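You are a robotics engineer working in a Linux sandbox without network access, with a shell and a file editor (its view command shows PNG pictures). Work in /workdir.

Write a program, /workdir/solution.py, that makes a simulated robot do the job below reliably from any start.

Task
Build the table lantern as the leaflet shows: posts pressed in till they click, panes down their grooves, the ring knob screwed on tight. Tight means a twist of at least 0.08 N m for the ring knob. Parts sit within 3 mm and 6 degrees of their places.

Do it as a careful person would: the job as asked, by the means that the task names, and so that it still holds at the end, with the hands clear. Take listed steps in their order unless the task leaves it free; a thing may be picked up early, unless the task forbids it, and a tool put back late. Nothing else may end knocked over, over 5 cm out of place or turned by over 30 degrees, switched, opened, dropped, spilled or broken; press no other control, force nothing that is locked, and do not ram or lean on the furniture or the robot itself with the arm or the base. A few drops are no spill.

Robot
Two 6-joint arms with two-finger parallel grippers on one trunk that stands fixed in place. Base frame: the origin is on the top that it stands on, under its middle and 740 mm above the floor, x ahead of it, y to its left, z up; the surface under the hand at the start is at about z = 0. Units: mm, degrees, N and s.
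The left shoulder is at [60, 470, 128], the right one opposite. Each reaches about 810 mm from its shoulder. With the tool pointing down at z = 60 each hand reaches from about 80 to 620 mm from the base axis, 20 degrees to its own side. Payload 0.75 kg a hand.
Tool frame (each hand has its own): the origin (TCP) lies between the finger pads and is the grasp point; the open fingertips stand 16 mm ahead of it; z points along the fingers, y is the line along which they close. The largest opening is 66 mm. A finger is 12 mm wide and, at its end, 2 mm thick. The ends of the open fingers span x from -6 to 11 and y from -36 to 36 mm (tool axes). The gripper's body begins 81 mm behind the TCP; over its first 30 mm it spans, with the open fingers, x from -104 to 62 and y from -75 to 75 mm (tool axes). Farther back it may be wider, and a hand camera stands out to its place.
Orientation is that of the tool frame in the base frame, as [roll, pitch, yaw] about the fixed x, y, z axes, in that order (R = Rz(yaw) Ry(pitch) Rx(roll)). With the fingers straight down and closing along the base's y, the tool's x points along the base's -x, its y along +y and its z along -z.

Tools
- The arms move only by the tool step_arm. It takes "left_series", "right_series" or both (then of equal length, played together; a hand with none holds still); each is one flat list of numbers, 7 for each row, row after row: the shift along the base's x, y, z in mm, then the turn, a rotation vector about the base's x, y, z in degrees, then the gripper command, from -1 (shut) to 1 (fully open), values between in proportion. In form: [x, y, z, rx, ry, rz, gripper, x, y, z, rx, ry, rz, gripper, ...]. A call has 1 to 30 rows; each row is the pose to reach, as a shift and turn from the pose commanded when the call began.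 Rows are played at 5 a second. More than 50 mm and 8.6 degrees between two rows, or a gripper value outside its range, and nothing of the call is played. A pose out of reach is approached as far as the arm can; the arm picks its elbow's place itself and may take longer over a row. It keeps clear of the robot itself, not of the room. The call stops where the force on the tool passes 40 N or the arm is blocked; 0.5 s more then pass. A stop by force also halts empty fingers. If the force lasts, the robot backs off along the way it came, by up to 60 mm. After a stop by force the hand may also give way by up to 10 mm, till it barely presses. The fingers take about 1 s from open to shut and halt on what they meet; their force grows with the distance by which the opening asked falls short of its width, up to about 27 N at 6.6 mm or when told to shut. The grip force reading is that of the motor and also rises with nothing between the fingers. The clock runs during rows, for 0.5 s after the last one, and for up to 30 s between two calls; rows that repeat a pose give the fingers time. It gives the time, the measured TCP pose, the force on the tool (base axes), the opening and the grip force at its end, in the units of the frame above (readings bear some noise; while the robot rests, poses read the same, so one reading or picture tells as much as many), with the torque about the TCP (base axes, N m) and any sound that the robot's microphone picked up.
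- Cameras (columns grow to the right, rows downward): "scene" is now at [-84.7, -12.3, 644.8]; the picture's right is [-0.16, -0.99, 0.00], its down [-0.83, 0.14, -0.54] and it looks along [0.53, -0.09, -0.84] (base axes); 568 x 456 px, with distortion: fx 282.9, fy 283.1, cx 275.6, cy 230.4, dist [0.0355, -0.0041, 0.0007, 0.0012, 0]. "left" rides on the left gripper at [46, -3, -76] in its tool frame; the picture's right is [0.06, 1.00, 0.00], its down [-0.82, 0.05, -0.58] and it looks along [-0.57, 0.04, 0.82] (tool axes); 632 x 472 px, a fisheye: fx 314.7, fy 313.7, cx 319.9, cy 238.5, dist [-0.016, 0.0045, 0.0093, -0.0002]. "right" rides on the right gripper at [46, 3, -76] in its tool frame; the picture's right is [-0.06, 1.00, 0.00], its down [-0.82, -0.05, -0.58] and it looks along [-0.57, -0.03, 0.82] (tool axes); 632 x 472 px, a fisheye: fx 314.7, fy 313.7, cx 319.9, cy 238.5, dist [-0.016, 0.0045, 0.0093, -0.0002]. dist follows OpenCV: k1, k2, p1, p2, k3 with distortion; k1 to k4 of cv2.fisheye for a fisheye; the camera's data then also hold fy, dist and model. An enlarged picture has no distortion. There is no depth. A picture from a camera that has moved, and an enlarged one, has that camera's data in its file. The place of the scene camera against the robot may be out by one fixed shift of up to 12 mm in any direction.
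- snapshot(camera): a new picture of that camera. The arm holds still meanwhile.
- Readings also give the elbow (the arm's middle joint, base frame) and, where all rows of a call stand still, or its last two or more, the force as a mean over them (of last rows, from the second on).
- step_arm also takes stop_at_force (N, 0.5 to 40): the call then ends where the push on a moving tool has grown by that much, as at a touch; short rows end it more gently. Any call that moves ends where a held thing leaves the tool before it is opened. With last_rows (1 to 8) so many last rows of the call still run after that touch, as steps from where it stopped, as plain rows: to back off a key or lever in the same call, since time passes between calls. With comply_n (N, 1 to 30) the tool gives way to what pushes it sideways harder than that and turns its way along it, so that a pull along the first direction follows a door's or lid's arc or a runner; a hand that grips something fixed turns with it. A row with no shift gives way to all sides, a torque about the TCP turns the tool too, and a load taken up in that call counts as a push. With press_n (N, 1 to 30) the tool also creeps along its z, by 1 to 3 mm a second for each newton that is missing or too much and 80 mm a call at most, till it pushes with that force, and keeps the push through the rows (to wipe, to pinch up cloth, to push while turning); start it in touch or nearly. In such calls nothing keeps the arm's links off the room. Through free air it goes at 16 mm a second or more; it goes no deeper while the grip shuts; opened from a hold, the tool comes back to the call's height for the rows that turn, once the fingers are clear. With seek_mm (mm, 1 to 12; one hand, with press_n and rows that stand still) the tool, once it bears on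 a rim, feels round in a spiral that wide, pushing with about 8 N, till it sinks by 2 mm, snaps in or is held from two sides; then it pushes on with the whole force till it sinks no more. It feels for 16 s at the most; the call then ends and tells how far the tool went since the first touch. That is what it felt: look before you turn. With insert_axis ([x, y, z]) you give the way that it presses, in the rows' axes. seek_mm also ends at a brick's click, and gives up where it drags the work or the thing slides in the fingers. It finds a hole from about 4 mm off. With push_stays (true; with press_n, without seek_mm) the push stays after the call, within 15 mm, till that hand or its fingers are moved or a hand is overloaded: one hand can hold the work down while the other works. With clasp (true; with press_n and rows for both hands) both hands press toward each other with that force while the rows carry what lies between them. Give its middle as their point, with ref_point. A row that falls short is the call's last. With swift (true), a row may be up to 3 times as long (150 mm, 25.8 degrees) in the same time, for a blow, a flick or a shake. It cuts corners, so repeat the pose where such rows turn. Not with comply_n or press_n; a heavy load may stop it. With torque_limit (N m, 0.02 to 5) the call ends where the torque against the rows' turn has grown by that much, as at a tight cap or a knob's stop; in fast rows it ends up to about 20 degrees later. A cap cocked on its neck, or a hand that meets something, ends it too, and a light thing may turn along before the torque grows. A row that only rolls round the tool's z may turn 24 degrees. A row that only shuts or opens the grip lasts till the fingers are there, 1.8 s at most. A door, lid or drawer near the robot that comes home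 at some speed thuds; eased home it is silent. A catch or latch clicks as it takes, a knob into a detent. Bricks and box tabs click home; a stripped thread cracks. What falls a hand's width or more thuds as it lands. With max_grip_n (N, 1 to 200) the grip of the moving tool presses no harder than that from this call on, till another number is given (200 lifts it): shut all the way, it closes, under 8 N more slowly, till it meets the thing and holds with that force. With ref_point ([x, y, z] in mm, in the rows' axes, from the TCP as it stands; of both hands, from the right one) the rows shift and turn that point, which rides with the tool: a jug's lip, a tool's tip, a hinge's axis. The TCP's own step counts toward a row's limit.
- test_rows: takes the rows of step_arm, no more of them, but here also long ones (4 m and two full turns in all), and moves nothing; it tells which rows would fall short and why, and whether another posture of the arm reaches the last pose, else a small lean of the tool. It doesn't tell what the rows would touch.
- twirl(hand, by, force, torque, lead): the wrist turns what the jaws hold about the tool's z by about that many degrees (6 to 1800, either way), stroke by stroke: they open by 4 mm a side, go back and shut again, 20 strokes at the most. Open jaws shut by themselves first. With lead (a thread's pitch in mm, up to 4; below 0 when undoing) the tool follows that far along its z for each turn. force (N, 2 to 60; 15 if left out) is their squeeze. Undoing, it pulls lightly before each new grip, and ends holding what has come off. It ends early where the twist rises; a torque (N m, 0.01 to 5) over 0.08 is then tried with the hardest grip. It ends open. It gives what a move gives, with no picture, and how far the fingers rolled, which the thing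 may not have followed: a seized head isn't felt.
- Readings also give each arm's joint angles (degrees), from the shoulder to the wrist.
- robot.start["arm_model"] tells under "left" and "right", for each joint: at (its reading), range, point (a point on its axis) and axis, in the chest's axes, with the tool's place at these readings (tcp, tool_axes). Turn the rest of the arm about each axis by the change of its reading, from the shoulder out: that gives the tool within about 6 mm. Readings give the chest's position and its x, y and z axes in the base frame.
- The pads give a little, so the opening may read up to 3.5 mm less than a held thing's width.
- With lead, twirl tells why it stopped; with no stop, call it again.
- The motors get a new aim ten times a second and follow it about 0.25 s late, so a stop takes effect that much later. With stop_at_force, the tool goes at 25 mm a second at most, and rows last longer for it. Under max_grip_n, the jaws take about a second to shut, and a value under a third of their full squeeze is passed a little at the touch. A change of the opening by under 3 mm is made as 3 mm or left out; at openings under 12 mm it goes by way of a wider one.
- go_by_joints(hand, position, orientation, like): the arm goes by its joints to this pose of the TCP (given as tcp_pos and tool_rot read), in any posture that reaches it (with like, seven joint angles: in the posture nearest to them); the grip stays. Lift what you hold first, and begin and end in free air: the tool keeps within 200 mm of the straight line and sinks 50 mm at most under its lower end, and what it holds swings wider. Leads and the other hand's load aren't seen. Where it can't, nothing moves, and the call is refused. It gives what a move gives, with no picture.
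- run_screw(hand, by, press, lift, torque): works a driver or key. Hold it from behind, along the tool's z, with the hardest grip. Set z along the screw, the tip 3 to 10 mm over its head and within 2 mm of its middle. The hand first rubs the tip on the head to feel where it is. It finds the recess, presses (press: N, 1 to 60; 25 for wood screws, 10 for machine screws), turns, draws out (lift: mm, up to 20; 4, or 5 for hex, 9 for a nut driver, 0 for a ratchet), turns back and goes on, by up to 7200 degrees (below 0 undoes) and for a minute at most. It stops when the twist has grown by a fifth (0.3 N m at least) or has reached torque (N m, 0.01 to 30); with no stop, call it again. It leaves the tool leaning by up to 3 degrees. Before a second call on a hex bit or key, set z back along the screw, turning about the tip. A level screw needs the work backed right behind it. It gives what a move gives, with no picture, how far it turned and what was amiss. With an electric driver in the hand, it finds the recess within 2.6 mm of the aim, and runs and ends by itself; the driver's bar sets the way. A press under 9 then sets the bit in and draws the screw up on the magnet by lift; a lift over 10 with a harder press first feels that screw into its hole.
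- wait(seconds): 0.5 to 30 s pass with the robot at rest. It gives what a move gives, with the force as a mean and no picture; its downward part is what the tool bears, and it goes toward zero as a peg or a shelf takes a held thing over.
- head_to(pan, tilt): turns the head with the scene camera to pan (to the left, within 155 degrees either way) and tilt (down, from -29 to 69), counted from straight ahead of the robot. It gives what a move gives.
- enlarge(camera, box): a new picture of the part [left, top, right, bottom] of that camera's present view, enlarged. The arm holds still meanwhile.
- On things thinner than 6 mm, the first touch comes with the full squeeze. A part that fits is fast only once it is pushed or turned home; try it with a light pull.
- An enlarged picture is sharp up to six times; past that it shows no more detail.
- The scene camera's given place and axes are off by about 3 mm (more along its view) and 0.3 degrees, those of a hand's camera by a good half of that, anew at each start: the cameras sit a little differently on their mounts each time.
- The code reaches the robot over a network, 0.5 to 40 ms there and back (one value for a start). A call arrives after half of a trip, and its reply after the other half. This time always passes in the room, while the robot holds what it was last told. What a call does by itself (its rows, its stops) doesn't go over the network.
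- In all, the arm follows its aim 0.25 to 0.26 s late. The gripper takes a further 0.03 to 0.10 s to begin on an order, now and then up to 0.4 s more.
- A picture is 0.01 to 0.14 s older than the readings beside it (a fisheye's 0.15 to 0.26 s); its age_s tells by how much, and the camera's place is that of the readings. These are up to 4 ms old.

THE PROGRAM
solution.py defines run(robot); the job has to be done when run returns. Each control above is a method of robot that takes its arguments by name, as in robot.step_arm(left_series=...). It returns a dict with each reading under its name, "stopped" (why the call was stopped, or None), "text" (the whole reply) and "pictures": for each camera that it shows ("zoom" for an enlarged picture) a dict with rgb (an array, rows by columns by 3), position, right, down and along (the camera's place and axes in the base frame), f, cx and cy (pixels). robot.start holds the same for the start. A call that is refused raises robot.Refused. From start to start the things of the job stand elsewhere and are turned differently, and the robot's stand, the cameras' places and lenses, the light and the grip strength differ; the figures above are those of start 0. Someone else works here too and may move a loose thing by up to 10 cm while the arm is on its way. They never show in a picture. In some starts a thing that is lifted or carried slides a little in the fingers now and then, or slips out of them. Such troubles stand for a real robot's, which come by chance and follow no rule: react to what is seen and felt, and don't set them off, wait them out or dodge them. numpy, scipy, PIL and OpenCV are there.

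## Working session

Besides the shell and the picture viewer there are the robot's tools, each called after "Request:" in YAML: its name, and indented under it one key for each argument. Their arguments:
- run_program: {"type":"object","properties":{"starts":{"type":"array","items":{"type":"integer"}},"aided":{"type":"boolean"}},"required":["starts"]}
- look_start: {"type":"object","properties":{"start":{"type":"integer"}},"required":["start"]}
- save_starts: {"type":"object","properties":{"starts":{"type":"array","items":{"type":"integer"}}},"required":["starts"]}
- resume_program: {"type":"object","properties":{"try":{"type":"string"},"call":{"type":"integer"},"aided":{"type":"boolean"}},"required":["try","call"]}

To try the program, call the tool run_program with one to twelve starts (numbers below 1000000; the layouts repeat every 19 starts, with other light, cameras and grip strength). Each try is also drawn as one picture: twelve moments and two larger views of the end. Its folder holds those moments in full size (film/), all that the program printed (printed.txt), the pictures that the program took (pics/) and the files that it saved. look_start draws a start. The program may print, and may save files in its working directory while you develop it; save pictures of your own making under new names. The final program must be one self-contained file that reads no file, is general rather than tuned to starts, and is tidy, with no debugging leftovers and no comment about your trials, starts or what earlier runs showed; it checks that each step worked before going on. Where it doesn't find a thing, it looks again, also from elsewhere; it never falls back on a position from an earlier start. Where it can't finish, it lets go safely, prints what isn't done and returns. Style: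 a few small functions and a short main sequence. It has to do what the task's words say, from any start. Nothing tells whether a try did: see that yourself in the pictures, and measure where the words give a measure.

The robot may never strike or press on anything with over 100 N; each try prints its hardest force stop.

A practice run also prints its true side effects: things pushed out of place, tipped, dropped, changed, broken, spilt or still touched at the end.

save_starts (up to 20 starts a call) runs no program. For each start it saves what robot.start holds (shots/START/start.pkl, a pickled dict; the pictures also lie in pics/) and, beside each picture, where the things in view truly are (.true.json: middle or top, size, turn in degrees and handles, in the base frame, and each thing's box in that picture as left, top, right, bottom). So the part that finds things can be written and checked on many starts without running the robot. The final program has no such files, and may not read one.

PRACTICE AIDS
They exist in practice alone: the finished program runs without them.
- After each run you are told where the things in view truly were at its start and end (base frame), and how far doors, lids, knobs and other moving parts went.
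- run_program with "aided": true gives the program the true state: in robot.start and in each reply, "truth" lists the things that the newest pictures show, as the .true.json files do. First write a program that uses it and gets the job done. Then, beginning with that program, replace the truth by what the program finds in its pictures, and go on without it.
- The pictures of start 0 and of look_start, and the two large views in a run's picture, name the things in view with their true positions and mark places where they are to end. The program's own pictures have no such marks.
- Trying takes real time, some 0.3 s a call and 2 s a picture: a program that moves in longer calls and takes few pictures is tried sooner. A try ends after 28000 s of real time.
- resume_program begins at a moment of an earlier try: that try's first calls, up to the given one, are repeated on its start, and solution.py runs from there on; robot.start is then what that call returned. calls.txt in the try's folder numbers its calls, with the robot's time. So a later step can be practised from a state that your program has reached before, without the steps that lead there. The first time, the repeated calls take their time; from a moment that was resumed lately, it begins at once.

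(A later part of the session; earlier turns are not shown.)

```bash
cd /workdir; ls; wc -l src/*.py; cat build.py; cat dev/hooks.py
```

```text
build.py
dev
ed.py
fits.sh
last.sh
lg.py
mont.py
names.py
pano
pics
runs
shots
solution.py
src
start0
   75 src/a_geo.py
   99 src/b2_parts.py
   74 src/b_shapes.py
  196 src/c_vision.py
   64 src/d_kin.py
  209 src/e_world.py
  180 src/f_arm.py
   95 src/g_plan.py
  214 src/h_parts.py
  444 src/j_job.py
 1650 total
import sys,glob
s=''.join(open(f).read() for f in sorted(glob.glob('/workdir/src/*.py')) )
s=''.join(open(f).read() for f in sorted(glob.glob('/workdir/src/*.py'),key=lambda f:f.replace('b2_','b_z')))
for f in sys.argv[1:]: s+='\n\n'+open(f).read()
open('/workdir/solution.py','w').write(s)
print(len(s.splitlines()),'lines')
import runpy;runpy.run_path('/workdir/solution.py')
# ---- development hooks (never part of the final file)
import pickle as _pk, os as _os, time as _time, sys as _sys, traceback as _tb
np.set_printoptions(precision=1,suppress=True,linewidth=220)
LOG=[];CALLS=[0];_t0=_time.time();_F=[None]
def say(*a):
    if _F[0] is None: _F[0]=open('log.txt','w') if 'runs' in _os.getcwd() else _sys.stdout
    print(*a,file=_F[0],flush=True)
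class _Dbg(list):
    def append(s,x): say('    dbg',*(x if isinstance(x,tuple) else [x]))
DBG=_Dbg()
class Counted:
    def __init__(s,robot): s._r=robot;s.start=robot.start;s.Refused=robot.Refused;s.truth=robot.start.get('truth');s.clock=0
    def __getattr__(s,n):
        if n.startswith('__'): raise AttributeError(n)
        f=getattr(s._r,n)
        def g(**k):
            try: r=f(**k)
            except s.Refused as e: CALLS[0]+=1;say('   !! refused',n,e);raise
            CALLS[0]+=1
            if r.get('truth'): s.truth=r['truth']
            s.clock=r.get('clock',s.clock)
            if r.get('stopped') or 'out of reach' in r.get('text',''): say('   !!',n,r.get('stopped'),[l[:200] for l in r['text'].split('\n') if 'out of reach' in l])
            snd=[l for l in r.get('text','').split('\n') if 'heard' in l]
            if snd: say('   ~~',snd)
            return r
        return g
def _draw(view,shape,T,others,name):
    im=((view.rgb/255.)**0.7*255).astype(np.uint8)[:,:,::-1].copy()
    s=visible(view,shape,T,others,1500)
    if len(s[0]):
        d=misfit(view,s,T[None],False)[0]
        for p,e in zip(view.project(apply(T,s[0])),d): cv2.circle(im,tuple(np.rint(p).astype(int)),0 if e<1.5 else 1,(0,255,0) if e<1.5 else (0,0,255),-1)
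    cv2.putText(im,name,(65,18),0,.55,(0,255,255),1)
    _os.makedirs('fits',exist_ok=True);cv2.imwrite('fits/'+name.split(' ')[0]+'.jpg',im,[1,88]);return len(s[0])
_fit=fit;_last=[]
def fit(view,shape,T,cov,others,*a):
    f=_fit(view,shape,T,cov,others,*a)
    if not a: _last.append(f.score)
    _V[:]=view,shape,others;return f
_V=[]
_learn=Camera.learn
def learn(self,thing,f):
    if f.pose is None: say('  not found',thing.name);return False
    C=self.belief.error(self,thing);t=twist_of(inv(thing.pose)@f.pose);view,shape,others=_V;sc='/'.join('%.2f'%x for x in _last);_last.clear()
    if f.score==0: say(f'  [--- c{CALLS[0]}] {self.name}>{thing.name} hidden');return False
    n=_draw(view,shape,f.pose,others,f'{len(LOG):03d} {self.name} {thing.name} {f.score:.2f}');r=_learn(self,thing,f)
    say(f'  [{len(LOG):03d} c{CALLS[0]}] {self.name}>{thing.name} {sc or "%.2f"%f.score} n{n} d{t} chi{t@inv(C+spread(.2,.1))@t:.0f} sd{np.sqrt(np.diag(self.belief.error(self,thing)))}'+('' if r else ' NO'))
    LOG.append(0);return r
Camera.learn=learn
def _wrap(name,before=None,after=None):
    f=globals()[name]
    def g(*a,**k):
        if before: before(*a,**k)
        r=f(*a,**k)
        if after: after(r,*a,**k)
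        return r
    globals()[name]=g
def _ft(h): return h.reply[h.name+'_force'],h.reply[h.name+'_ft_torque']
def _stamp(): return f'c{CALLS[0]} t{_B[0].left.robot.clock:.0f} r{_time.time()-_t0:.0f}'
_B=[None];_N=[0]
def _inst(b,parts,seat,place):
    _N[0]=1+sum(p.parent in (b.base,b.roof) and p not in parts for p in b.everything if p is not b.base);save(b,'%02d_c%d'%(_N[0],CALLS[0]));say('==',_N[0],parts[0].name,_stamp())
_wrap('install',_inst)
_wrap('move_base',lambda b:(save(b,'00_c%d'%CALLS[0]),say('== base',_stamp())))
_wrap('choose',None,lambda r,*a:say(' way %.1f'%r[0].cost,[(h.hand.name,twist_of(h.pose).round().tolist()) for h in r[0].holds]))
_wrap('choose_site',None,lambda r,h,b,s:say(' site',twist_of(r),'from',twist_of(b.pose),_stamp()))
_wrap('grab',None,lambda r,p,H,seen:say(' grabbed gap',H[0].gap,'hold err',twist_of(inv(H[2])@inv(p.local)),'grip',H[0].reply[H[0].name+'_grip_force']))
_wrap('pick',None,lambda r,p,H:say(' lifted',H[0].gap,*_ft(H[0]),_stamp()))
_wrap('line_up',None,lambda r,h,p,s,pl,z:say(' hover',offset(p,s,pl),'q',h.q))
_wrap('enter',None,lambda r,h,p,s,pl:say(' enter',r,offset(p,s,pl),*_ft(h)))
_wrap('put_in',lambda b,h,p,s,pl:(save(b,'%02dp_c%d'%(_N[0],CALLS[0])),say(' put_in',_stamp())),lambda r,b,h,p,s,pl:say(' down',offset(p,s,pl),*_ft(h),h.gap))
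_wrap('free_hands',lambda b:(save(b,'free_c%d'%CALLS[0]),say(' FREE',[(h.name,h.gap,h.pose[:3,3]) for h in b.hands if h.load],_stamp())))
_wrap('find',None,lambda r,b,*a:say(' found',*[f'{p.name[:6]}{p.pose[:3,3].round().astype(int)}' for p in b.everything if p.kind is not LEAFLET and p.parent is None]))
_wrap('search',None,lambda r,*a:r[1].score<.63 and say('   search best %.2f'%r[1].score,None if r[0] is None else r[0][:3,3]))
_wrap('peer',None,lambda r,h,*a,**k:say(' peer',h.name,h.q))
_Ti=Trouble.__init__
def _ti(s,*a): say(' TROUBLE',*a,'c%d'%CALLS[0]);_Ti(s,*a)
Trouble.__init__=_ti
def true_pose(t):
    x,y,z=t['centre'];n=t['name']
    if 'knob' in n: return shift(x,y,z)@turn(z=t['yaw'])@turn(x=t['tilt']+.5*(t['tilt']>100))@shift(z=-23)
    if 'bees' in n and t['tilt']>80: return shift(x,y,0)@turn(z=t['yaw']+90)@shift(-35,0,20)@turn(y=90)
    dz={'cast':17,'snow':57,'bees':35,'top ':6,'corn':56,'post':10.5,'pane':12.5}.get(n[:4],37.5 if 'roof' in n else 132.5)
    T=shift(x,y,z-dz)@turn(z=t['yaw'])
    if abs(T[2,3])<1.1: T[2,3]=0
    return T
class _P(_pk.Pickler):
    def persistent_id(s,o):
        if isinstance(o,Counted): return 'robot'
        if isinstance(o,type) and globals().get(o.__name__) is o: return o.__name__
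        if isinstance(o,(Kind,Grip,Shape)):
            for k,v in globals().items():
                if v is o: return k
                if isinstance(v,Kind):
                    if v.shape is o: return k+'.shape'
                    for i,g in enumerate(v.grips):
                        if g is o: return f'{k}.grips[{i}]'
def save(bench,tag):
    with open(f'state_{tag}.pkl','wb') as f: _P(f).dump((bench,CALLS[0],_N[0]))
def load(robot,path):
    class U(_pk.Unpickler):
        def persistent_load(s,k): return robot if k=='robot' else eval(k)
    bench,CALLS[0],_N[0]=U(open(path,'rb')).load();_B[0]=bench
    for p in bench.everything: p.__dict__.setdefault('started',False)
    return bench
class Off:
    Refused=KeyError;clock=0
    def __init__(s,n): s.start=_pk.load(open(f'/workdir/shots/{n}/start.pkl','rb'))
def offline(n):
    import json
    tr=json.load(open(f'/workdir/shots/{n}/pics/000_scene.true.json'))['things'];b=Bench(Off(n))
    for p in b.parts: p.put(None,true_pose([t for t in tr if p.name in t['name']][0]),spread(1,1))
    for h in b.hands: h.joints.reading=np.array([5*h.linkage.signs[0],-35,75,0,110,0.]);h.joints.correct()
    return b
_Bi=Bench.__init__
def _bi(s,r): _B[0]=s;_Bi(s,r)
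Bench.__init__=_bi
_run=run;STATE=None
def go_on(robot,path):
    import glob
    b=load(robot,glob.glob('/workdir/runs/'+path+'*')[0]);steps=[(ps,pl) for ps,pl in places(b) if ps and not any(p.parent in (b.base,b.roof) and norm(p.local[:3,3]-pl[:3,3])<9 for p in b.everything)]
    try: build(b,steps)
    except Trouble as t: print('not done')
    free_hands(b)
def run(robot):
    try: go_on(Counted(robot),STATE) if STATE else _run(Counted(robot))
    except Exception: say(_tb.format_exc());raise
    finally: say('END',_stamp());print('END',_stamp(),'step',_N[0])
```

```bash
cd /workdir; cat src/j_job.py
```

```text
# ---------------------------------------------------------------- finding the things

TABLE = np.array([*itertools.product(range(-40, 601, 80), range(-560, 561, 80), (0, 100)), (700, -300, 280), (700, 300, 280)])


class Bench:
    """The robot and the things on its table."""

    def __init__(self, robot):
        belief = Belief()
        Thing(belief, 'robot', robot_shape())
        self.scene = Camera(belief, robot, 'scene', None, camera_pose(robot.start['pictures']['scene']), spread(7, 0.3))
        self.hands = self.left, self.right = [Hand(belief, robot, side) for side in ('left', 'right')]
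        self.left.other, self.right.other = self.right, self.left
        self.parts = [Part(belief, kind) for kind in (LEAFLET, BASE, POST_BOARD, PANE_BOARD, ROOF, FRAME, CANDLE, KNOB)]
        _, self.base, self.post_board, self.pane_board, self.roof, self.frame, self.candle, self.knob = self.parts
        self.posts = [Part(belief, POST, self.post_board, shift(x, 0, 21), spread([0.4, 0.4, 0.2], 1)) for x in SLOTS]
        self.panes = [Part(belief, PANE, self.pane_board, shift(x, 0, 25) @ turn(y=-1.75) @ turn(z=90) @ shift(z=-18),
                           spread([0.7, 0.5, 0.3], [1.5, 0.2, 0.4])) for x in SLOTS]
        self.everything = self.parts + self.posts + self.panes


def park(hand):
    rest = np.array([5 * hand.linkage.signs[0], -35, 75, 0, 110, 0])
    if np.abs(hand.q - rest).max() > 5:
        travel(hand, rest)


def peer(hand, point, yaws=range(0, 360, 15), distance=280):
    """Takes the hand's camera to the easiest place from which it sees the point along one of these yaws."""
    for farther in (0, 70, 140):
        poses = holds(point, yaws, range(-40, 11, 10), apply(hand.camera.local, [0, 0, distance + farther]))
        cost = effort(hand, poses[None])
        cost[cost < np.inf] += 25 * crowding(clearance(hand, hand.angles(poses[cost < np.inf]), hand_balls(66)), 35)
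        if cost.min() < np.inf:
            hand.opening = 66
            return travel(hand, hand.angles(poses[cost.argmin()]))
    raise Trouble(f'the {hand.name} hand has no place to look from')


def locate(camera, view, part):
    """Looks for the part where it should be, then where it may have dropped into, then all over the table."""
    if camera.see(view, part):
        return True
    before = part.parent, part.local
    for parent, local in part.haunts:
        part.put(parent, local, spread(1, 1))
        if camera.see(view, part):
            return True
        part.put(*before, spread(2, 2))
    return camera.discover(view, part)


def find(bench, first=0):
    """Looks for all that stands loose: with the scene camera and, failing that, with the cameras of empty hands."""
    parts = [part for part in bench.everything if (part.parent is None or part.haunts) and not part.hold]
    for hand in np.roll([None, bench.right, bench.left], -first):
        if parts and not (hand and hand.load):
            if hand:
                peer(hand, hand.linkage.shoulder * [4, 0.4, 0], distance=480)
            camera = hand.camera if hand else bench.scene
            view = camera.view(TABLE, 500 if hand else 850)
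            parts = [part for part in parts if not locate(camera, view, part)]
            if hand:
                park(hand)


def require(parts):
    for part in parts:
        if part.pose[2, 3] > 1000:
            raise Trouble(f'cannot find the {part.name}')


def survey(bench):
    """Finds everything, and learns how each arm errs from looks at things that the scene camera has seen."""
    for hand in bench.hands:
        hand.find_aim()
        hand.swing([hand.q - 15 * SHOULDER])
        park(hand)
        hand.camera.look(hand)
    find(bench)
    require(bench.parts)
    for hand, thing in ((bench.right, bench.roof), (bench.left, bench.post_board)):
        for target in (thing, bench.base):
            with contextlib.suppress(Trouble):
                peer(hand, target.pose[:3, 3], distance=330)
                hand.camera.look(target)
        park(hand)


def confirm(bench, hands, *things):
    """Looks at the things with the hands' cameras and, if none of them finds one, with the scene camera."""
    for thing, found in zip(things, np.any([hand.camera.look(*things) for hand in hands], 0)):
        if not found and not bench.scene.look(thing)[0]:
            raise Trouble(f'the {thing.name} is not where it was expected')


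def find_wick(bench, candle):
    """Tells the ends of a lying candle apart by the pale wick."""
    hand, flip = bench.left if candle.pose[1, 3] > 0 else bench.right, shift(z=70) @ turn(y=180)
    peer(hand, apply(candle.pose, [0, 0, 35]), yaw_of(candle.pose @ turn(y=-90)) + np.array([0, 180, *either(15, 165, 150)]), 240)
    if (inv(candle.pose) @ hand.camera.pose)[2, 3] < 35:
        candle.put(None, candle.pose @ flip, candle.slack() / 4 + spread(0.2, 0.2))
    confirm(bench, [hand], candle)
    spots = apply(candle.pose, [[x, y, 72] for x, y in itertools.product(np.linspace(-5, 5, 21), repeat=2)])
    view = hand.camera.view(apply(candle.pose, circle(25, 70)))
    u, v = np.clip(view.project(spots), 0, view.size - 1).astype(int).T
    paleness = cv2.blur(view.rgb, (3, 3))[v, u, 2] / (cv2.blur(view.rgb, (3, 3))[v, u, 0] + 1.0)
    DBG.append(np.percentile(paleness, [50, 97]))
    if np.percentile(paleness, 97) < 1.2 * np.median(paleness):
        candle.put(None, candle.pose @ flip, candle.slack() / 16 + spread(0.2, 0.2))


# ---------------------------------------------------------------- taking and passing

def grips(hand, grip):
    """Whether the fingers stand as far apart as they do in this grip."""
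    return max(grip.width - 5, 1) < hand.gap < grip.width + 3


def check_hold(part):
    if not grips(part.hold.hand, part.hold.grip):
        raise Trouble(f'the {part.name} is not in the fingers')


def close_on(part, hold):
    """Shuts the fingers, which centre the part between them."""
    hand, grip, pose = hold
    hand.grip(0)
    if not grips(hand, grip):
        raise Trouble(f'the fingers have missed the {part.name}')
    part.attach(hand)
    part.hold = hold
    part.doubt(part.in_fingers([0.3, 5, 0.3], [5, 0.3, 5]))
    hand.belief.learn(hand, part, inv(pose), inv(part.in_fingers([100, 0.3, 100], [0.3, 100, 0.4])))


def grab(part, hold, seen):
    """Closes the hand on the part, guided by looks at the things in seen."""
    hand, grip, pose = hold
    hand.opening = grip.opening
    travel(hand, hand.angles(part.pose @ pose @ shift(z=-grip.depth - 15)))
    if not hand.camera.look(*seen)[0]:
        raise Trouble(f'the {seen[0].name} is not where it was expected')
    hand.line(part.pose @ pose @ shift(z=-grip.depth), 20)
    hand.line(part.pose @ pose, 10)
    hand.camera.look(*seen)
    hand.settle(part.pose @ pose, PAD, 1.5)
    close_on(part, hold)


def back_off(hand):
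    """Takes the hand clear of other things: up with a load, else backward."""
    for _ in range(8):
        if clearance(hand, hand.q) < 8:
            hand.line(shift(z=20) @ hand.pose if hand.load else hand.pose @ shift(z=-20), 7)


def pick(part, hold):
    """Grips the part and lifts it clear of where it stood."""
    origin = [(part.parent, part.local)] if part.parent else []
    grab(part, hold, [part.parent, part] if part.parent else [part])
    part.haunts, part.started = origin, False
    hold.hand.line(shift(z=40) @ hold.hand.pose, 6, hold=2)
    back_off(hold.hand)
    check_hold(part)


def hand_over(part, hold):
    """Passes the part to the other hand in the air."""
    (giver, given, _), (taker, grip, pose), random = part.hold, hold, np.random.default_rng(0)
    park(taker)
    meetings = poses_of(shift(300, 0, 240), np.c_[random.uniform(-130, 130, (8000, 3)),
                                                  Rotation.random(8000, 0).as_rotvec(degrees=True)])
    giving = np.array([meetings @ inv(part.local) @ shift(z=z) for z in (0, -60)])
    getting = np.array([meetings @ pose @ shift(z=z) for z in (0, -grip.depth - 15)])
    cost = effort(giver, giving) + effort(taker, getting)
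    cost += meetings[:, 2, 2] < (0.8 if part.kind is PANE else -1)
    best = np.argsort(cost)[:min(60, np.isfinite(cost).sum())]
    room = np.minimum(clearance(giver, giver.angles(giving[:, best])),
                      clearance(taker, taker.angles(getting[:, best]), grip.balls, [part])).min(0)
    if not (room > 30).any():
        raise Trouble(f'the hands cannot meet to pass the {part.name}')
    travel(giver, giver.angles(giving[0, best[np.argmin(cost[best] + 10 * crowding(room, 30))]]))
    check_hold(part)
    part.doubt(part.in_fingers(0.5, 2))
    giver.camera.look(part)
    grab(part, hold, [giver] if part.kind is PANE else [part])
    giver.grip(given.opening)
    giver.line(giver.pose @ shift(z=-60), 12)
    park(giver)


def move_base(bench):
    """Drags the base, bearing half its weight, till it stands where the hands reach all its places."""
    base, grip = bench.base, BASE.grips[0]
    for _ in range(4):
        site = choose_site(bench.hands, base, places(bench))
        if norm(twist_of(inv(base.pose) @ site)) < 2:
            return
        ends = np.array([base.pose @ grip.holds @ shift(z=-grip.depth - 15), base.pose @ grip.holds, site @ grip.holds])
        along = np.abs(ends[1, :, :3, 1] @ (site - base.pose)[:3, 3])
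        cost = np.array([strain(hand, grip, ends, [base], -along / 30) for hand in bench.hands])
        if cost.min() == np.inf:
            raise Trouble('no hand can move the base')
        h, i = np.unravel_index(cost.argmin(), cost.shape)
        hand = bench.hands[h]
        grab(base, Hold(hand, grip, grip.holds[i]), [base])
        try:
            lift = hand.lean(-6, PAD)
            hand.bias = hand.bias + lift
            hand.play([hand.aim + lift] * 2)
            hand.line(site @ inv(base.local), 5, free=False, hold=3)
            hand.bias = hand.bias - lift
            hand.play([hand.aim - lift] * 2)
        finally:
            hand.grip(grip.opening)
            base.leave(None, shift(*base.pose[:2, 3]) @ turn(z=yaw_of(base.pose)), spread([5, 5, 0.2], [0.1, 0.1, 10]))
        hand.line(hand.pose @ shift(z=-grip.depth - 15))
        confirm(bench, [hand], base)
        park(hand)
        bench.scene.look(base)


# ---------------------------------------------------------------- putting in

def offset(part, seat, place):
    """The part's twist from its place on the seat."""
    return twist_of(inv(seat.pose @ place) @ part.pose)


def lowering(hand, part, mm):
    """The turn of the shoulder that lowers the part by so much."""
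    return SHOULDER * np.degrees(mm / norm((part.pose[:3, 3] - hand.linkage.shoulder)[:2]))


def line_up(hand, part, seat, place, height):
    """Holds the part this high over what takes it, so that the shoulder alone will lower it to its entry."""
    kind = part.kind
    q = hand.angles(seat.pose @ place @ shift(z=kind.entry) @ inv(part.local))
    hand.settle(hand.pose_at(q - lowering(hand, part, kind.clear - kind.entry + height)), apply(part.local, [0, 0, kind.foot]))


def enter(hand, part, seat, place):
    """Lowers the part through its entry, at first by the shoulder alone, so that the other joints stay
    where they stick; tells whether it went in."""
    drop = offset(part, seat, place)[2] - part.kind.entry + 4
    arc = np.linspace(hand.q, hand.q + lowering(hand, part, drop), int(drop / 2) + 1)[1:]
    end = seat.pose @ place @ shift(z=part.kind.entry - 10) @ inv(part.local)
    onward = [] if part.kind is KNOB else hand.straight(hand.pose_at(arc[-1]), end, 3)
    hand.follow([*arc, arc[-1], *onward], free=False)
    return offset(part, seat, place)[2] < part.kind.entry - (1 if part.kind is KNOB else 4.5)


def put_in(bench, hand, part, seat, place):
    """Brings the held part over its place, watched by the other hand's camera too, and slides it home."""
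    kind, above = part.kind, seat.pose @ place @ shift(z=part.kind.clear)
    travel(hand, hand.angles(above @ inv(part.local)) - 3 * SHOULDER)
    check_hold(part)
    yaws = yaw_of(above) + np.array(either(45, 135, 15)) if kind is PANE else range(0, 360, 15)
    with contextlib.suppress(Trouble):
        peer(hand.other, apply(above, [0, 0, 10]), yaws)
    for _ in range(4):
        part.doubt(part.in_fingers([1.5, 0.2, 1.5], [0.3, 1.5, 0.3]))
        confirm(bench, [hand, hand.other], seat, part)
        line_up(hand, part, seat, place, 5)
        for camera in (hand.camera, hand.other.camera):
            camera.look(seat, part)
        line_up(hand, part, seat, place, 4)
        hand.heard = ''
        if enter(hand, part, seat, place):
            break
        hand.line(seat.pose @ place @ shift(z=kind.clear + 7) @ inv(part.local), 5)
        check_hold(part)
    else:
        raise Trouble(f'the {part.name} does not enter')
    for z in [z for z in (80, 40, -2) if z < kind.entry and kind is not KNOB]:
        hand.line(seat.pose @ place @ shift(z=z) @ inv(part.local), 4, free=False)
        if offset(part, seat, place)[2] > z + 7:
            raise Trouble(f'the {part.name} sticks')


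def press_home(hand, post):
    """Bears down on the post, harder each time, till it clicks."""
    for newtons in (10, 14, 18, 22, 26):
        if 'snap' not in hand.heard and 'click' not in hand.heard:
            aim, lean = hand.aim, hand.lean(newtons, post.local[:3, 3])
            hand.play([aim + share * lean for share in (0.3, 0.6, 0.8, 0.9, 1, 1, 1, 1, 0.6, 0.3, 0)])
    if 'snap' not in hand.heard and 'click' not in hand.heard:
        raise Trouble('a post does not click')


def regrip(hand, knob, roof, place):
    """Lets go of the ring, rolls back by half a turn and pinches it again."""
    hold, before = knob.hold, yaw_of(inv(roof.pose) @ knob.pose)
    hand.grip(46)
    height = np.clip(offset(knob, roof, place)[2] - 0.5, 0, 6.4)
    knob.leave(roof, place @ shift(z=height) @ turn(z=before + 180), spread([0.3, 0.3, 1], [0.5, 0.5, 3]))
    hand.spin(-180)
    hand.camera.look(roof, knob)
    hand.settle(knob.pose @ hold.pose, (0, 0, 0), 1.2)
    hand.relax(hand.lean(2, PAD))
    close_on(knob, hold)


def screw_on(hand, knob, roof, place):
    """Turns the knob down its stud till it is tight."""
    hand.relax(hand.lean(2, PAD))
    for step in range(200):
        if hand.joints.reading[5] > 150:
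            regrip(hand, knob, roof, place)
        hand.spin(20)
        knob.started = True
        DBG.append(('screw', 20 * step + 20, hand.gap, hand.reply[hand.name + '_ft_torque'], hand.reply[hand.name + '_force'], offset(knob, roof, place)[:5]))
        if abs(hand.reply[hand.name + '_ft_torque'][2]) > 0.3:
            return
    raise Trouble('the knob does not get tight')


def let_go(hand, part, seat, place):
    """Opens and withdraws."""
    grip = part.hold.grip
    hand.relax()
    hand.grip(grip.opening)
    part.leave(seat, place, spread([1, 1, 2], [1, 1, 15]) if part.kind is KNOB else spread(1, 1))
    hand.line(hand.pose @ shift(z=-grip.depth), 12, hold=2)


def install(bench, parts, seat, place):
    """Puts one of these like parts in its place, going on with one that is begun, and strikes it from the list."""
    require(parts)
    for hand in bench.hands:
        park(hand)
    if parts[0].kind is CANDLE and parts[0].pose[2, 2] < 0.5 and not parts[0].hold:
        find_wick(bench, parts[0])
    begun = [part for part in parts if part.hold or part.parent is seat]
    (_, part, chain), place = choose(bench.hands, begun or parts, seat.pose @ place)
    hand, place = chain[-1].hand, inv(seat.pose) @ place
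    if part.started and part.parent is seat:
        grab(part, chain[-1], [seat, part])
    else:
        if not part.hold:
            pick(part, chain[0])
        for hold in chain[1:]:
            hand_over(part, hold)
        if part.kind is KNOB:
            place = place @ turn(z=hand.angles(seat.pose @ place @ inv(part.local))[5] + 160)
        part.haunts.append((seat, place))
        put_in(bench, hand, part, seat, place)
    if part.kind is POST:
        press_home(hand, part)
    if part.kind is KNOB:
        screw_on(hand, part, seat, shift(z=66))
        place = place @ turn(z=yaw_of(inv(seat.pose @ place) @ part.pose))
    let_go(hand, part, seat, place)
    confirm(bench, [hand, hand.other], seat, part)
    miss = offset(part, seat, place)
    DBG.append(('sits', miss))
    if part.kind is not POST and (norm(miss[:3]) > 2.5 or np.degrees(np.arccos(pose_of(miss)[2, 2])) > 4):
        raise Trouble(f'the {part.name} does not sit in its place')
    part.haunts = []
    parts.remove(part)


# ---------------------------------------------------------------- when something goes wrong

def free_hands(bench):
    """Takes both arms away from what they may touch; what is no longer in the fingers counts as lost."""
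    for hand in bench.hands:
        if hand.load and not grips(hand, hand.load.hold.grip):
            hand.load.lose()
        elif hand.load and hand.load.started:
            hand.load.leave(bench.roof, inv(bench.roof.pose) @ hand.load.pose, spread(1, 3))
    for hand in sorted(bench.hands, key=lambda hand: bool(hand.load)):
        with contextlib.suppress(Trouble):
            if not hand.load and hand.opening == 0:
                hand.grip(min(66, hand.gap + 20))
            back_off(hand)
            park(hand)


def persist(bench, step, *arguments):
    """Does a step; after a trouble it finds out where everything is now, and tries again."""
    for attempt in range(5):
        try:
            if attempt:
                free_hands(bench)
                find(bench, max(0, attempt - 2))
            return step(bench, *arguments)
        except Trouble as trouble:
            print('Trouble:', trouble)
    raise Trouble('giving up')


def set_down(hand):
    """Puts a held part back in its board or, failing that, on a free spot of the table."""
    part = hand.load
    spots = [parent.pose @ local for parent, local in part.haunts[:1] if parent.kind in (POST_BOARD, PANE_BOARD)]
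    spots += [shift(x, y) @ rest for x in range(150, 500, 60) for y in range(-400, 401, 80) for rest in part.kind.rests[::2]]
    for spot in spots:
        q = hand.angles(np.array([shift(z=z) @ spot @ inv(part.local) for z in (25, 0)]))
        if hand.spare(q).min() > 1 and clearance(hand, q[0]) > 5 and clearance(hand, q[1], part.hold.grip.balls, [part]) > 0:
            travel(hand, q[0])
            hand.settle(hand.pose_at(q[0]), part.local[:3, 3])
            hand.line(spot @ inv(part.local), 4, free=False)
            return let_go(hand, part, None, spot)
    raise Trouble(f'there is no place to set the {part.name} down')


# ---------------------------------------------------------------- the job

def places(bench):
    """The leaflet's steps: the like parts of which one is taken, and its place on the base; far corners first."""
    corners = sorted(square(50, 24), key=lambda p: -norm(apply(bench.base.pose, p) - bench.left.linkage.shoulder))
    return ([([bench.candle], shift(z=24))] + [(bench.posts, shift(*corner)) for corner in corners]
            + [(bench.panes, turn(z=yaw) @ shift(0, 50, 24)) for yaw in QUARTERS]
            + [([bench.frame], shift(z=139.3)), ([bench.roof], shift(z=143.3)), ([bench.knob], shift(z=209.3))])


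def build(bench, steps):
    for parts, place in steps[:]:
        seat, place = (bench.roof, shift(z=66)) if parts[0] is bench.knob else (bench.base, place)
        persist(bench, install, parts, seat, place)
        steps.pop(0)


def run(robot):
    bench = Bench(robot)
    steps = places(bench)
    try:
        persist(bench, survey)
        persist(bench, move_base)
        steps = places(bench)
        build(bench, steps)
    except Trouble:
        print('Not done:', ', '.join(parts[0].name for parts, _ in steps))
        free_hands(bench)
        for hand in bench.hands:
            with contextlib.suppress(Trouble):
                if hand.load:
                    set_down(hand)
    free_hands(bench)
```

```bash
cd /workdir; cat src/h_parts.py
```

```text
# ---------------------------------------------------------------- how each part is taken and put in

PAD = 3.6, 0, 11    # the middle of the pads in the tool frame


def holds(point, yaws, tilts, pad=PAD):
    """Tool poses on a part that have the pads at this point of it."""
    return np.array([shift(*point) @ turn(z=yaw) @ turn(y=180 + tilt) @ shift(*np.negative(pad))
                     for yaw in yaws for tilt in tilts])


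def either(first, last, step=5):
    return [side * angle for side in (1, -1) for angle in range(first, last + 1, step)]


def turns(yaws, T=np.eye(4)):
    return np.array([turn(z=yaw) @ T for yaw in yaws])


class Grip:
    """A way to hold a part: its width there, the fingers' opening and way before and after, and the tool's poses."""

    def __init__(self, width, opening, depth, *poses):
        self.width, self.opening, self.depth, self.holds = width, opening, depth, np.vstack(poses)
        self.balls = np.vstack([hand_balls(opening), hand_balls(width)])


@dataclasses.dataclass(eq=False)
class Kind:
    name: str
    shape: Shape
    rests: list         # the poses in which it may rest on the table
    grips: tuple = ()   # it is put in with the last of them
    turns: tuple = (0,)  # the turns about its z that leave it the same
    clear: float = 0.0  # its height over its place when it first meets what takes it,
    entry: float = 0.0  # and when it has to be lined up best
    foot: float = 0.0   # the height of its leading end in its own frame
    likeness: float = 0.63  # the share of its edges that a search of the whole table must find


TILTS = range(-60, 61, 5)
SQUARELY = turns(range(0, 90, 6))
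KNOB_LYING = shift(0, 5.8, 8) @ turn(x=105.5) @ shift(z=-23)    # with the middle of its ring over the origin
LEAFLET = Kind('leaflet', leaflet_shape(), turns(range(-112, -67, 2)))
POST_BOARD = Kind('post board', board_shape((100, 35), 21, 4.8), turns(range(-180, 0, 5)))
PANE_BOARD = Kind('pane board', board_shape((100, 60), 25, (2.25, 46.6)), turns(range(-180, 0, 5)))
BASE = Kind('base', base_shape(), SQUARELY, [Grip(48, 66, 30, holds((0, 0, 31), range(0, 360, 15), range(-30, 31, 10)))])
CANDLE = Kind('candle', candle_shape(), [np.eye(4), *turns(range(0, 180, 10), shift(-35, 0, 20) @ turn(y=90))],
              [Grip(40, 60, 45, holds((0, 0, 20), range(0, 360, 30), either(70, 130, 15))),
               Grip(40, 56, 45, holds((0, 0, 52), range(0, 360, 30), range(-60, 61, 10)))], range(0, 360, 30), 10, 10)
POST = Kind('post', post_shape(), turns(range(0, 360, 6), shift(-55, 0, 8) @ turn(y=90)),
            [Grip(16, 36, 45, holds((0, 0, 45), QUARTERS, either(30, 130, 10))),
             Grip(16, 36, 65, holds((0, 0, 80), QUARTERS, TILTS))], QUARTERS, 13.5, 13.5, -14)
PANE = Kind('pane', pane_shape(), turns(range(0, 180, 4), shift(0, 57, 1.5) @ turn(x=90)),
            [Grip(3, 24, 50, *(turn(z=yaw) @ holds((32, 0, 80), (0,), range(0, 70, 5)) @ turn(z=roll)
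                               for yaw in (0, 180) for roll in (0, 180))),
             Grip(3, 24, 50, holds((0, 0, 84), (0, 180), range(-25, 26, 5)), holds((0, 0, 101), (0, 180), either(30, 40)),
                  *(turn(z=yaw) @ holds((15, 0, 101), (0,), range(20, 50, 5)) @ turn(z=roll)
                    for yaw in (0, 180) for roll in (0, 180)))], (0, 180), 125, 114)
FRAME = Kind('top frame', frame_shape(), SQUARELY,
             [Grip(21, 42, 30, *(turn(z=a) @ holds((0, 50.5, 7.5), (0, 180), TILTS) for a in QUARTERS))], QUARTERS, 9, 9)
ROOF = Kind('roof', roof_shape(), SQUARELY, [Grip(34, 56, 40, holds((0, 0, 55), QUARTERS, TILTS))], QUARTERS, 8, 8)
KNOB = Kind('ring knob', knob_shape(), [*turns(range(0, 360, 15), KNOB_LYING), *turns(range(0, 180, 15))],
            [Grip(32, 48, 40, *(inv(KNOB_LYING) @ holds((0, 0, 6.4), np.arange(-36, 37, 12) + yaw, range(-48, 49, 8), (3.6, 0, 12.7))
                                for yaw in (90, 270))),
             Grip(24, 42, 40, holds((0, 0, 5), 180 + np.array(either(66, 114, 8)), either(100, 150, 10), (3.6, 0, 9))),
             Grip(6, 30, 15, holds((0, 0, 27.8), (0, 180), (0,), (0, 0, 4.5)))], range(0, 360, 20), 9, 9, likeness=0.5)


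NOWHERE = shift(z=5000)


class Part(Thing):
    """A thing of the job. Till it is found it counts as being far above the table."""

    def __init__(self, belief, kind, parent=None, local=NOWHERE, cov=spread(1, 1)):
        super().__init__(belief, kind.name, kind.shape, parent, local, cov)
        self.kind, self.hold = kind, None
        self.haunts = []    # the slots and seats, as pairs of a thing and a pose on it, into which it may have dropped
        self.started = False    # whether it is on its thread

    def leave(self, parent, local, cov):
        """Notes that it is out of the fingers, and where."""
        self.hold = None
        self.put(parent, local, cov)

    def lose(self):
        self.leave(None, NOWHERE, spread(1, 1))

    def in_fingers(self, mm, degrees):
        """The covariance of the held part's twist for these errors in the tool frame, at the pads."""
        A = carry(inv(self.local) @ shift(*PAD))
        return A @ spread(mm, degrees) @ A.T

    def slack(self):
        if isinstance(self.parent, Hand):
            return self.in_fingers([5, 0.1, 5], [0.1, 6, 0.1])
        return turned(self.pose, spread(2.5, 2.5) if self.parent else spread([12, 12, 0.1], [0.1, 0.1, 8]))


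# ---------------------------------------------------------------- choosing hands and holds

Hold = collections.namedtuple('Hold', 'hand grip pose')
Way = collections.namedtuple('Way', 'cost part holds')


def effort(hand, poses, margin=1):
    """How awkward these tool poses are, summed over the first axis; infinite where one is out of reach."""
    q = hand.angles(poses)
    spare = hand.spare(q)
    cost = 4 / (spare.clip(0) + 2) + 3 * (1 + poses[..., 2, 2]) + ((60 - q[..., 2]).clip(0) / 40) ** 2
    return np.where(spare > margin, cost + (q[..., 3] / 100) ** 2 + (q[..., 5] / 300) ** 2, np.inf).sum(0)


def crowding(room, least):
    return np.where(room > least, 8 / (np.maximum(room, least) - least + 3), np.inf)


def strain(hand, grip, poses, ignore, extra=0.0):
    """The effort of these tool poses, and more where the hand comes near other things."""
    cost = effort(hand, poses) + extra
    easiest = np.argsort(cost)[:min(250, np.isfinite(cost).sum())]
    room = np.zeros(len(cost))
    room[easiest] = clearance(hand, hand.angles(poses[:, easiest]), grip.balls, ignore).min(0)
    return cost + crowding(room, 0.5)


def taking(grip, at):
    """The tool's poses before, at and after the grip."""
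    return np.array([at @ shift(z=-grip.depth - 15), at, shift(z=40) @ at])


def leaving(kind, at):
    """The tool's poses before, at and after a part is put in."""
    return np.array([shift(z=kind.clear + 5) @ at, at, at @ shift(z=-kind.grips[-1].depth)])


@functools.cache
def passing(kind):
    """The cost of passing a part from each of its holds to each other one."""
    fingers = np.vstack([apply(grip.holds, grip.balls[:, :3]) for grip in kind.grips]).astype(np.float32)
    radii, room = kind.grips[0].balls[:, 3], []
    for grip in kind.grips:
        shape = hand_shape(grip.width, grip.opening - grip.width)
        for T in inv(grip.holds).astype(np.float32):
            room.append((shape.gaps(fingers.reshape(-1, 3) @ T[:3, :3].T + T[:3, 3]).reshape(-1, len(radii)) - radii).min(1))
    return 6 + 2 * crowding(np.minimum(room, np.transpose(room)), 2)


def ways_to_hold(hands, part, gone=()):
    """For each hand and each hold with which the part can be put in, the easiest way to get it so."""
    options = [(grip, pose) for grip in part.kind.grips for pose in grip.holds]
    count, found = len(part.kind.grips[-1].holds), {hand: [] for hand in hands}
    for hand in hands:
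        if part.hold:
            costs = np.where([hand is part.hold.hand and (pose == part.hold.pose).all() for _, pose in options], 0, np.inf)
        else:
            costs = np.concatenate([strain(hand, grip, taking(grip, part.pose @ grip.holds), [part, *gone])
                                    for grip in part.kind.grips])
        chains = [[Hold(hand, *option)] for option in options]
        for _ in range(3):
            found[hand].append([Way(cost, part, chain) for cost, chain in zip(costs, chains)][-count:])
            hand, costs = hand.other, costs[:, None] + passing(part.kind)
            chains = [chains[i] + [Hold(hand, *option)] for i, option in zip(costs.argmin(0), options)]
            costs = costs.min(0)
    return [min(ways, key=lambda way: way.cost) for hand in hands for ways in zip(*found[hand])]


def choose(hands, parts, place):
    """The easiest way to bring one of these like parts to a place, and the place, turned as suits that way."""
    kind, best = parts[0].kind, (np.inf, None, None)
    ways = [min(ways, key=lambda way: way.cost) for ways in zip(*(ways_to_hold(hands, part) for part in parts))]
    for hand in hands:
        options = [(w, place @ T) for w in ways if w.holds[-1].hand is hand and w.cost < np.inf for T in turns(kind.turns)]
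        if options:
            poses = leaving(kind, np.array([T @ w.holds[-1].pose for w, T in options]))
            costs = strain(hand, kind.grips[-1], poses, parts, [w.cost for w, _ in options])
            if costs.min() < best[0]:
                best = costs.min(), *options[costs.argmin()]
    if best[0] == np.inf:
        raise Trouble(f'no hand can bring the {kind.name} to its place')
    return best[1:]


def choose_site(hands, base, steps):
    """The pose on the table, with a clear way to it, at which the lantern is easiest to build."""
    here = shift(*base.pose[:2, 3]) @ turn(z=yaw_of(base.pose))
    sites = np.array([here] + [shift(x, y) @ turn(z=yaw_of(here) + a) for x in range(140, 400, 10)
                               for y in range(-120, 150, 10) for a in range(-45, 45, 10)])
    boxes = boxes_of((t.shape, t.pose) for t in base.belief.things() if t is not base)[1:]
    rim = np.linspace(square(66, 12), np.roll(square(66, 12), 1, 0), 8).reshape(-1, 3)
    room = box_gaps(apply(sites, rim), boxes).min(1)
    room[0] = max(room[0], 11)
    sites, cost = sites[room > 10], 40 / room[room > 10] + 4 * (sites != here).any((1, 2))[room > 10]
    all_parts = list(dict.fromkeys(part for parts, _ in steps for part in parts))
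    ways = {part: ways_to_hold(hands, part, [base, *(p for p in all_parts[:i] if p.kind is not part.kind)])
            for i, part in enumerate(all_parts)}
    for (parts, place), kept in zip(reversed(steps), np.geomspace(1500, 60, len(steps)).astype(int)):
        kind, least = parts[0].kind, np.full((len(parts), len(sites)), np.inf)
        for alike in zip(*(ways[part] for part in parts)):
            getting, (hand, _, hold) = np.array([[way.cost] for way in alike]), alike[0].holds[-1]
            if (getting < np.minimum(least, 40)).any():
                at = sites[:, None] @ place @ turns(kind.turns[:4]) @ hold
                least = np.minimum(least, getting + effort(hand, leaving(kind, at), 2.5).min(1))
        cost = cost + np.where(least.min(0) < np.inf, least.clip(max=40).mean(0), np.inf)
        order = np.argsort(cost)[:kept]
        sites, cost = sites[order], cost[order]
        DBG.append((kind.name, least[:, order[0]], np.isfinite(cost).sum(), sites[0, :2, 3]))
    for site in sites[np.isfinite(cost)]:
        if box_gaps(apply(np.array([between(here, site, s) for s in np.linspace(0.2, 1, 12)]), rim), boxes).min() > 6:
            return site
    raise Trouble('there is no place for the lantern that the hands reach')
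```

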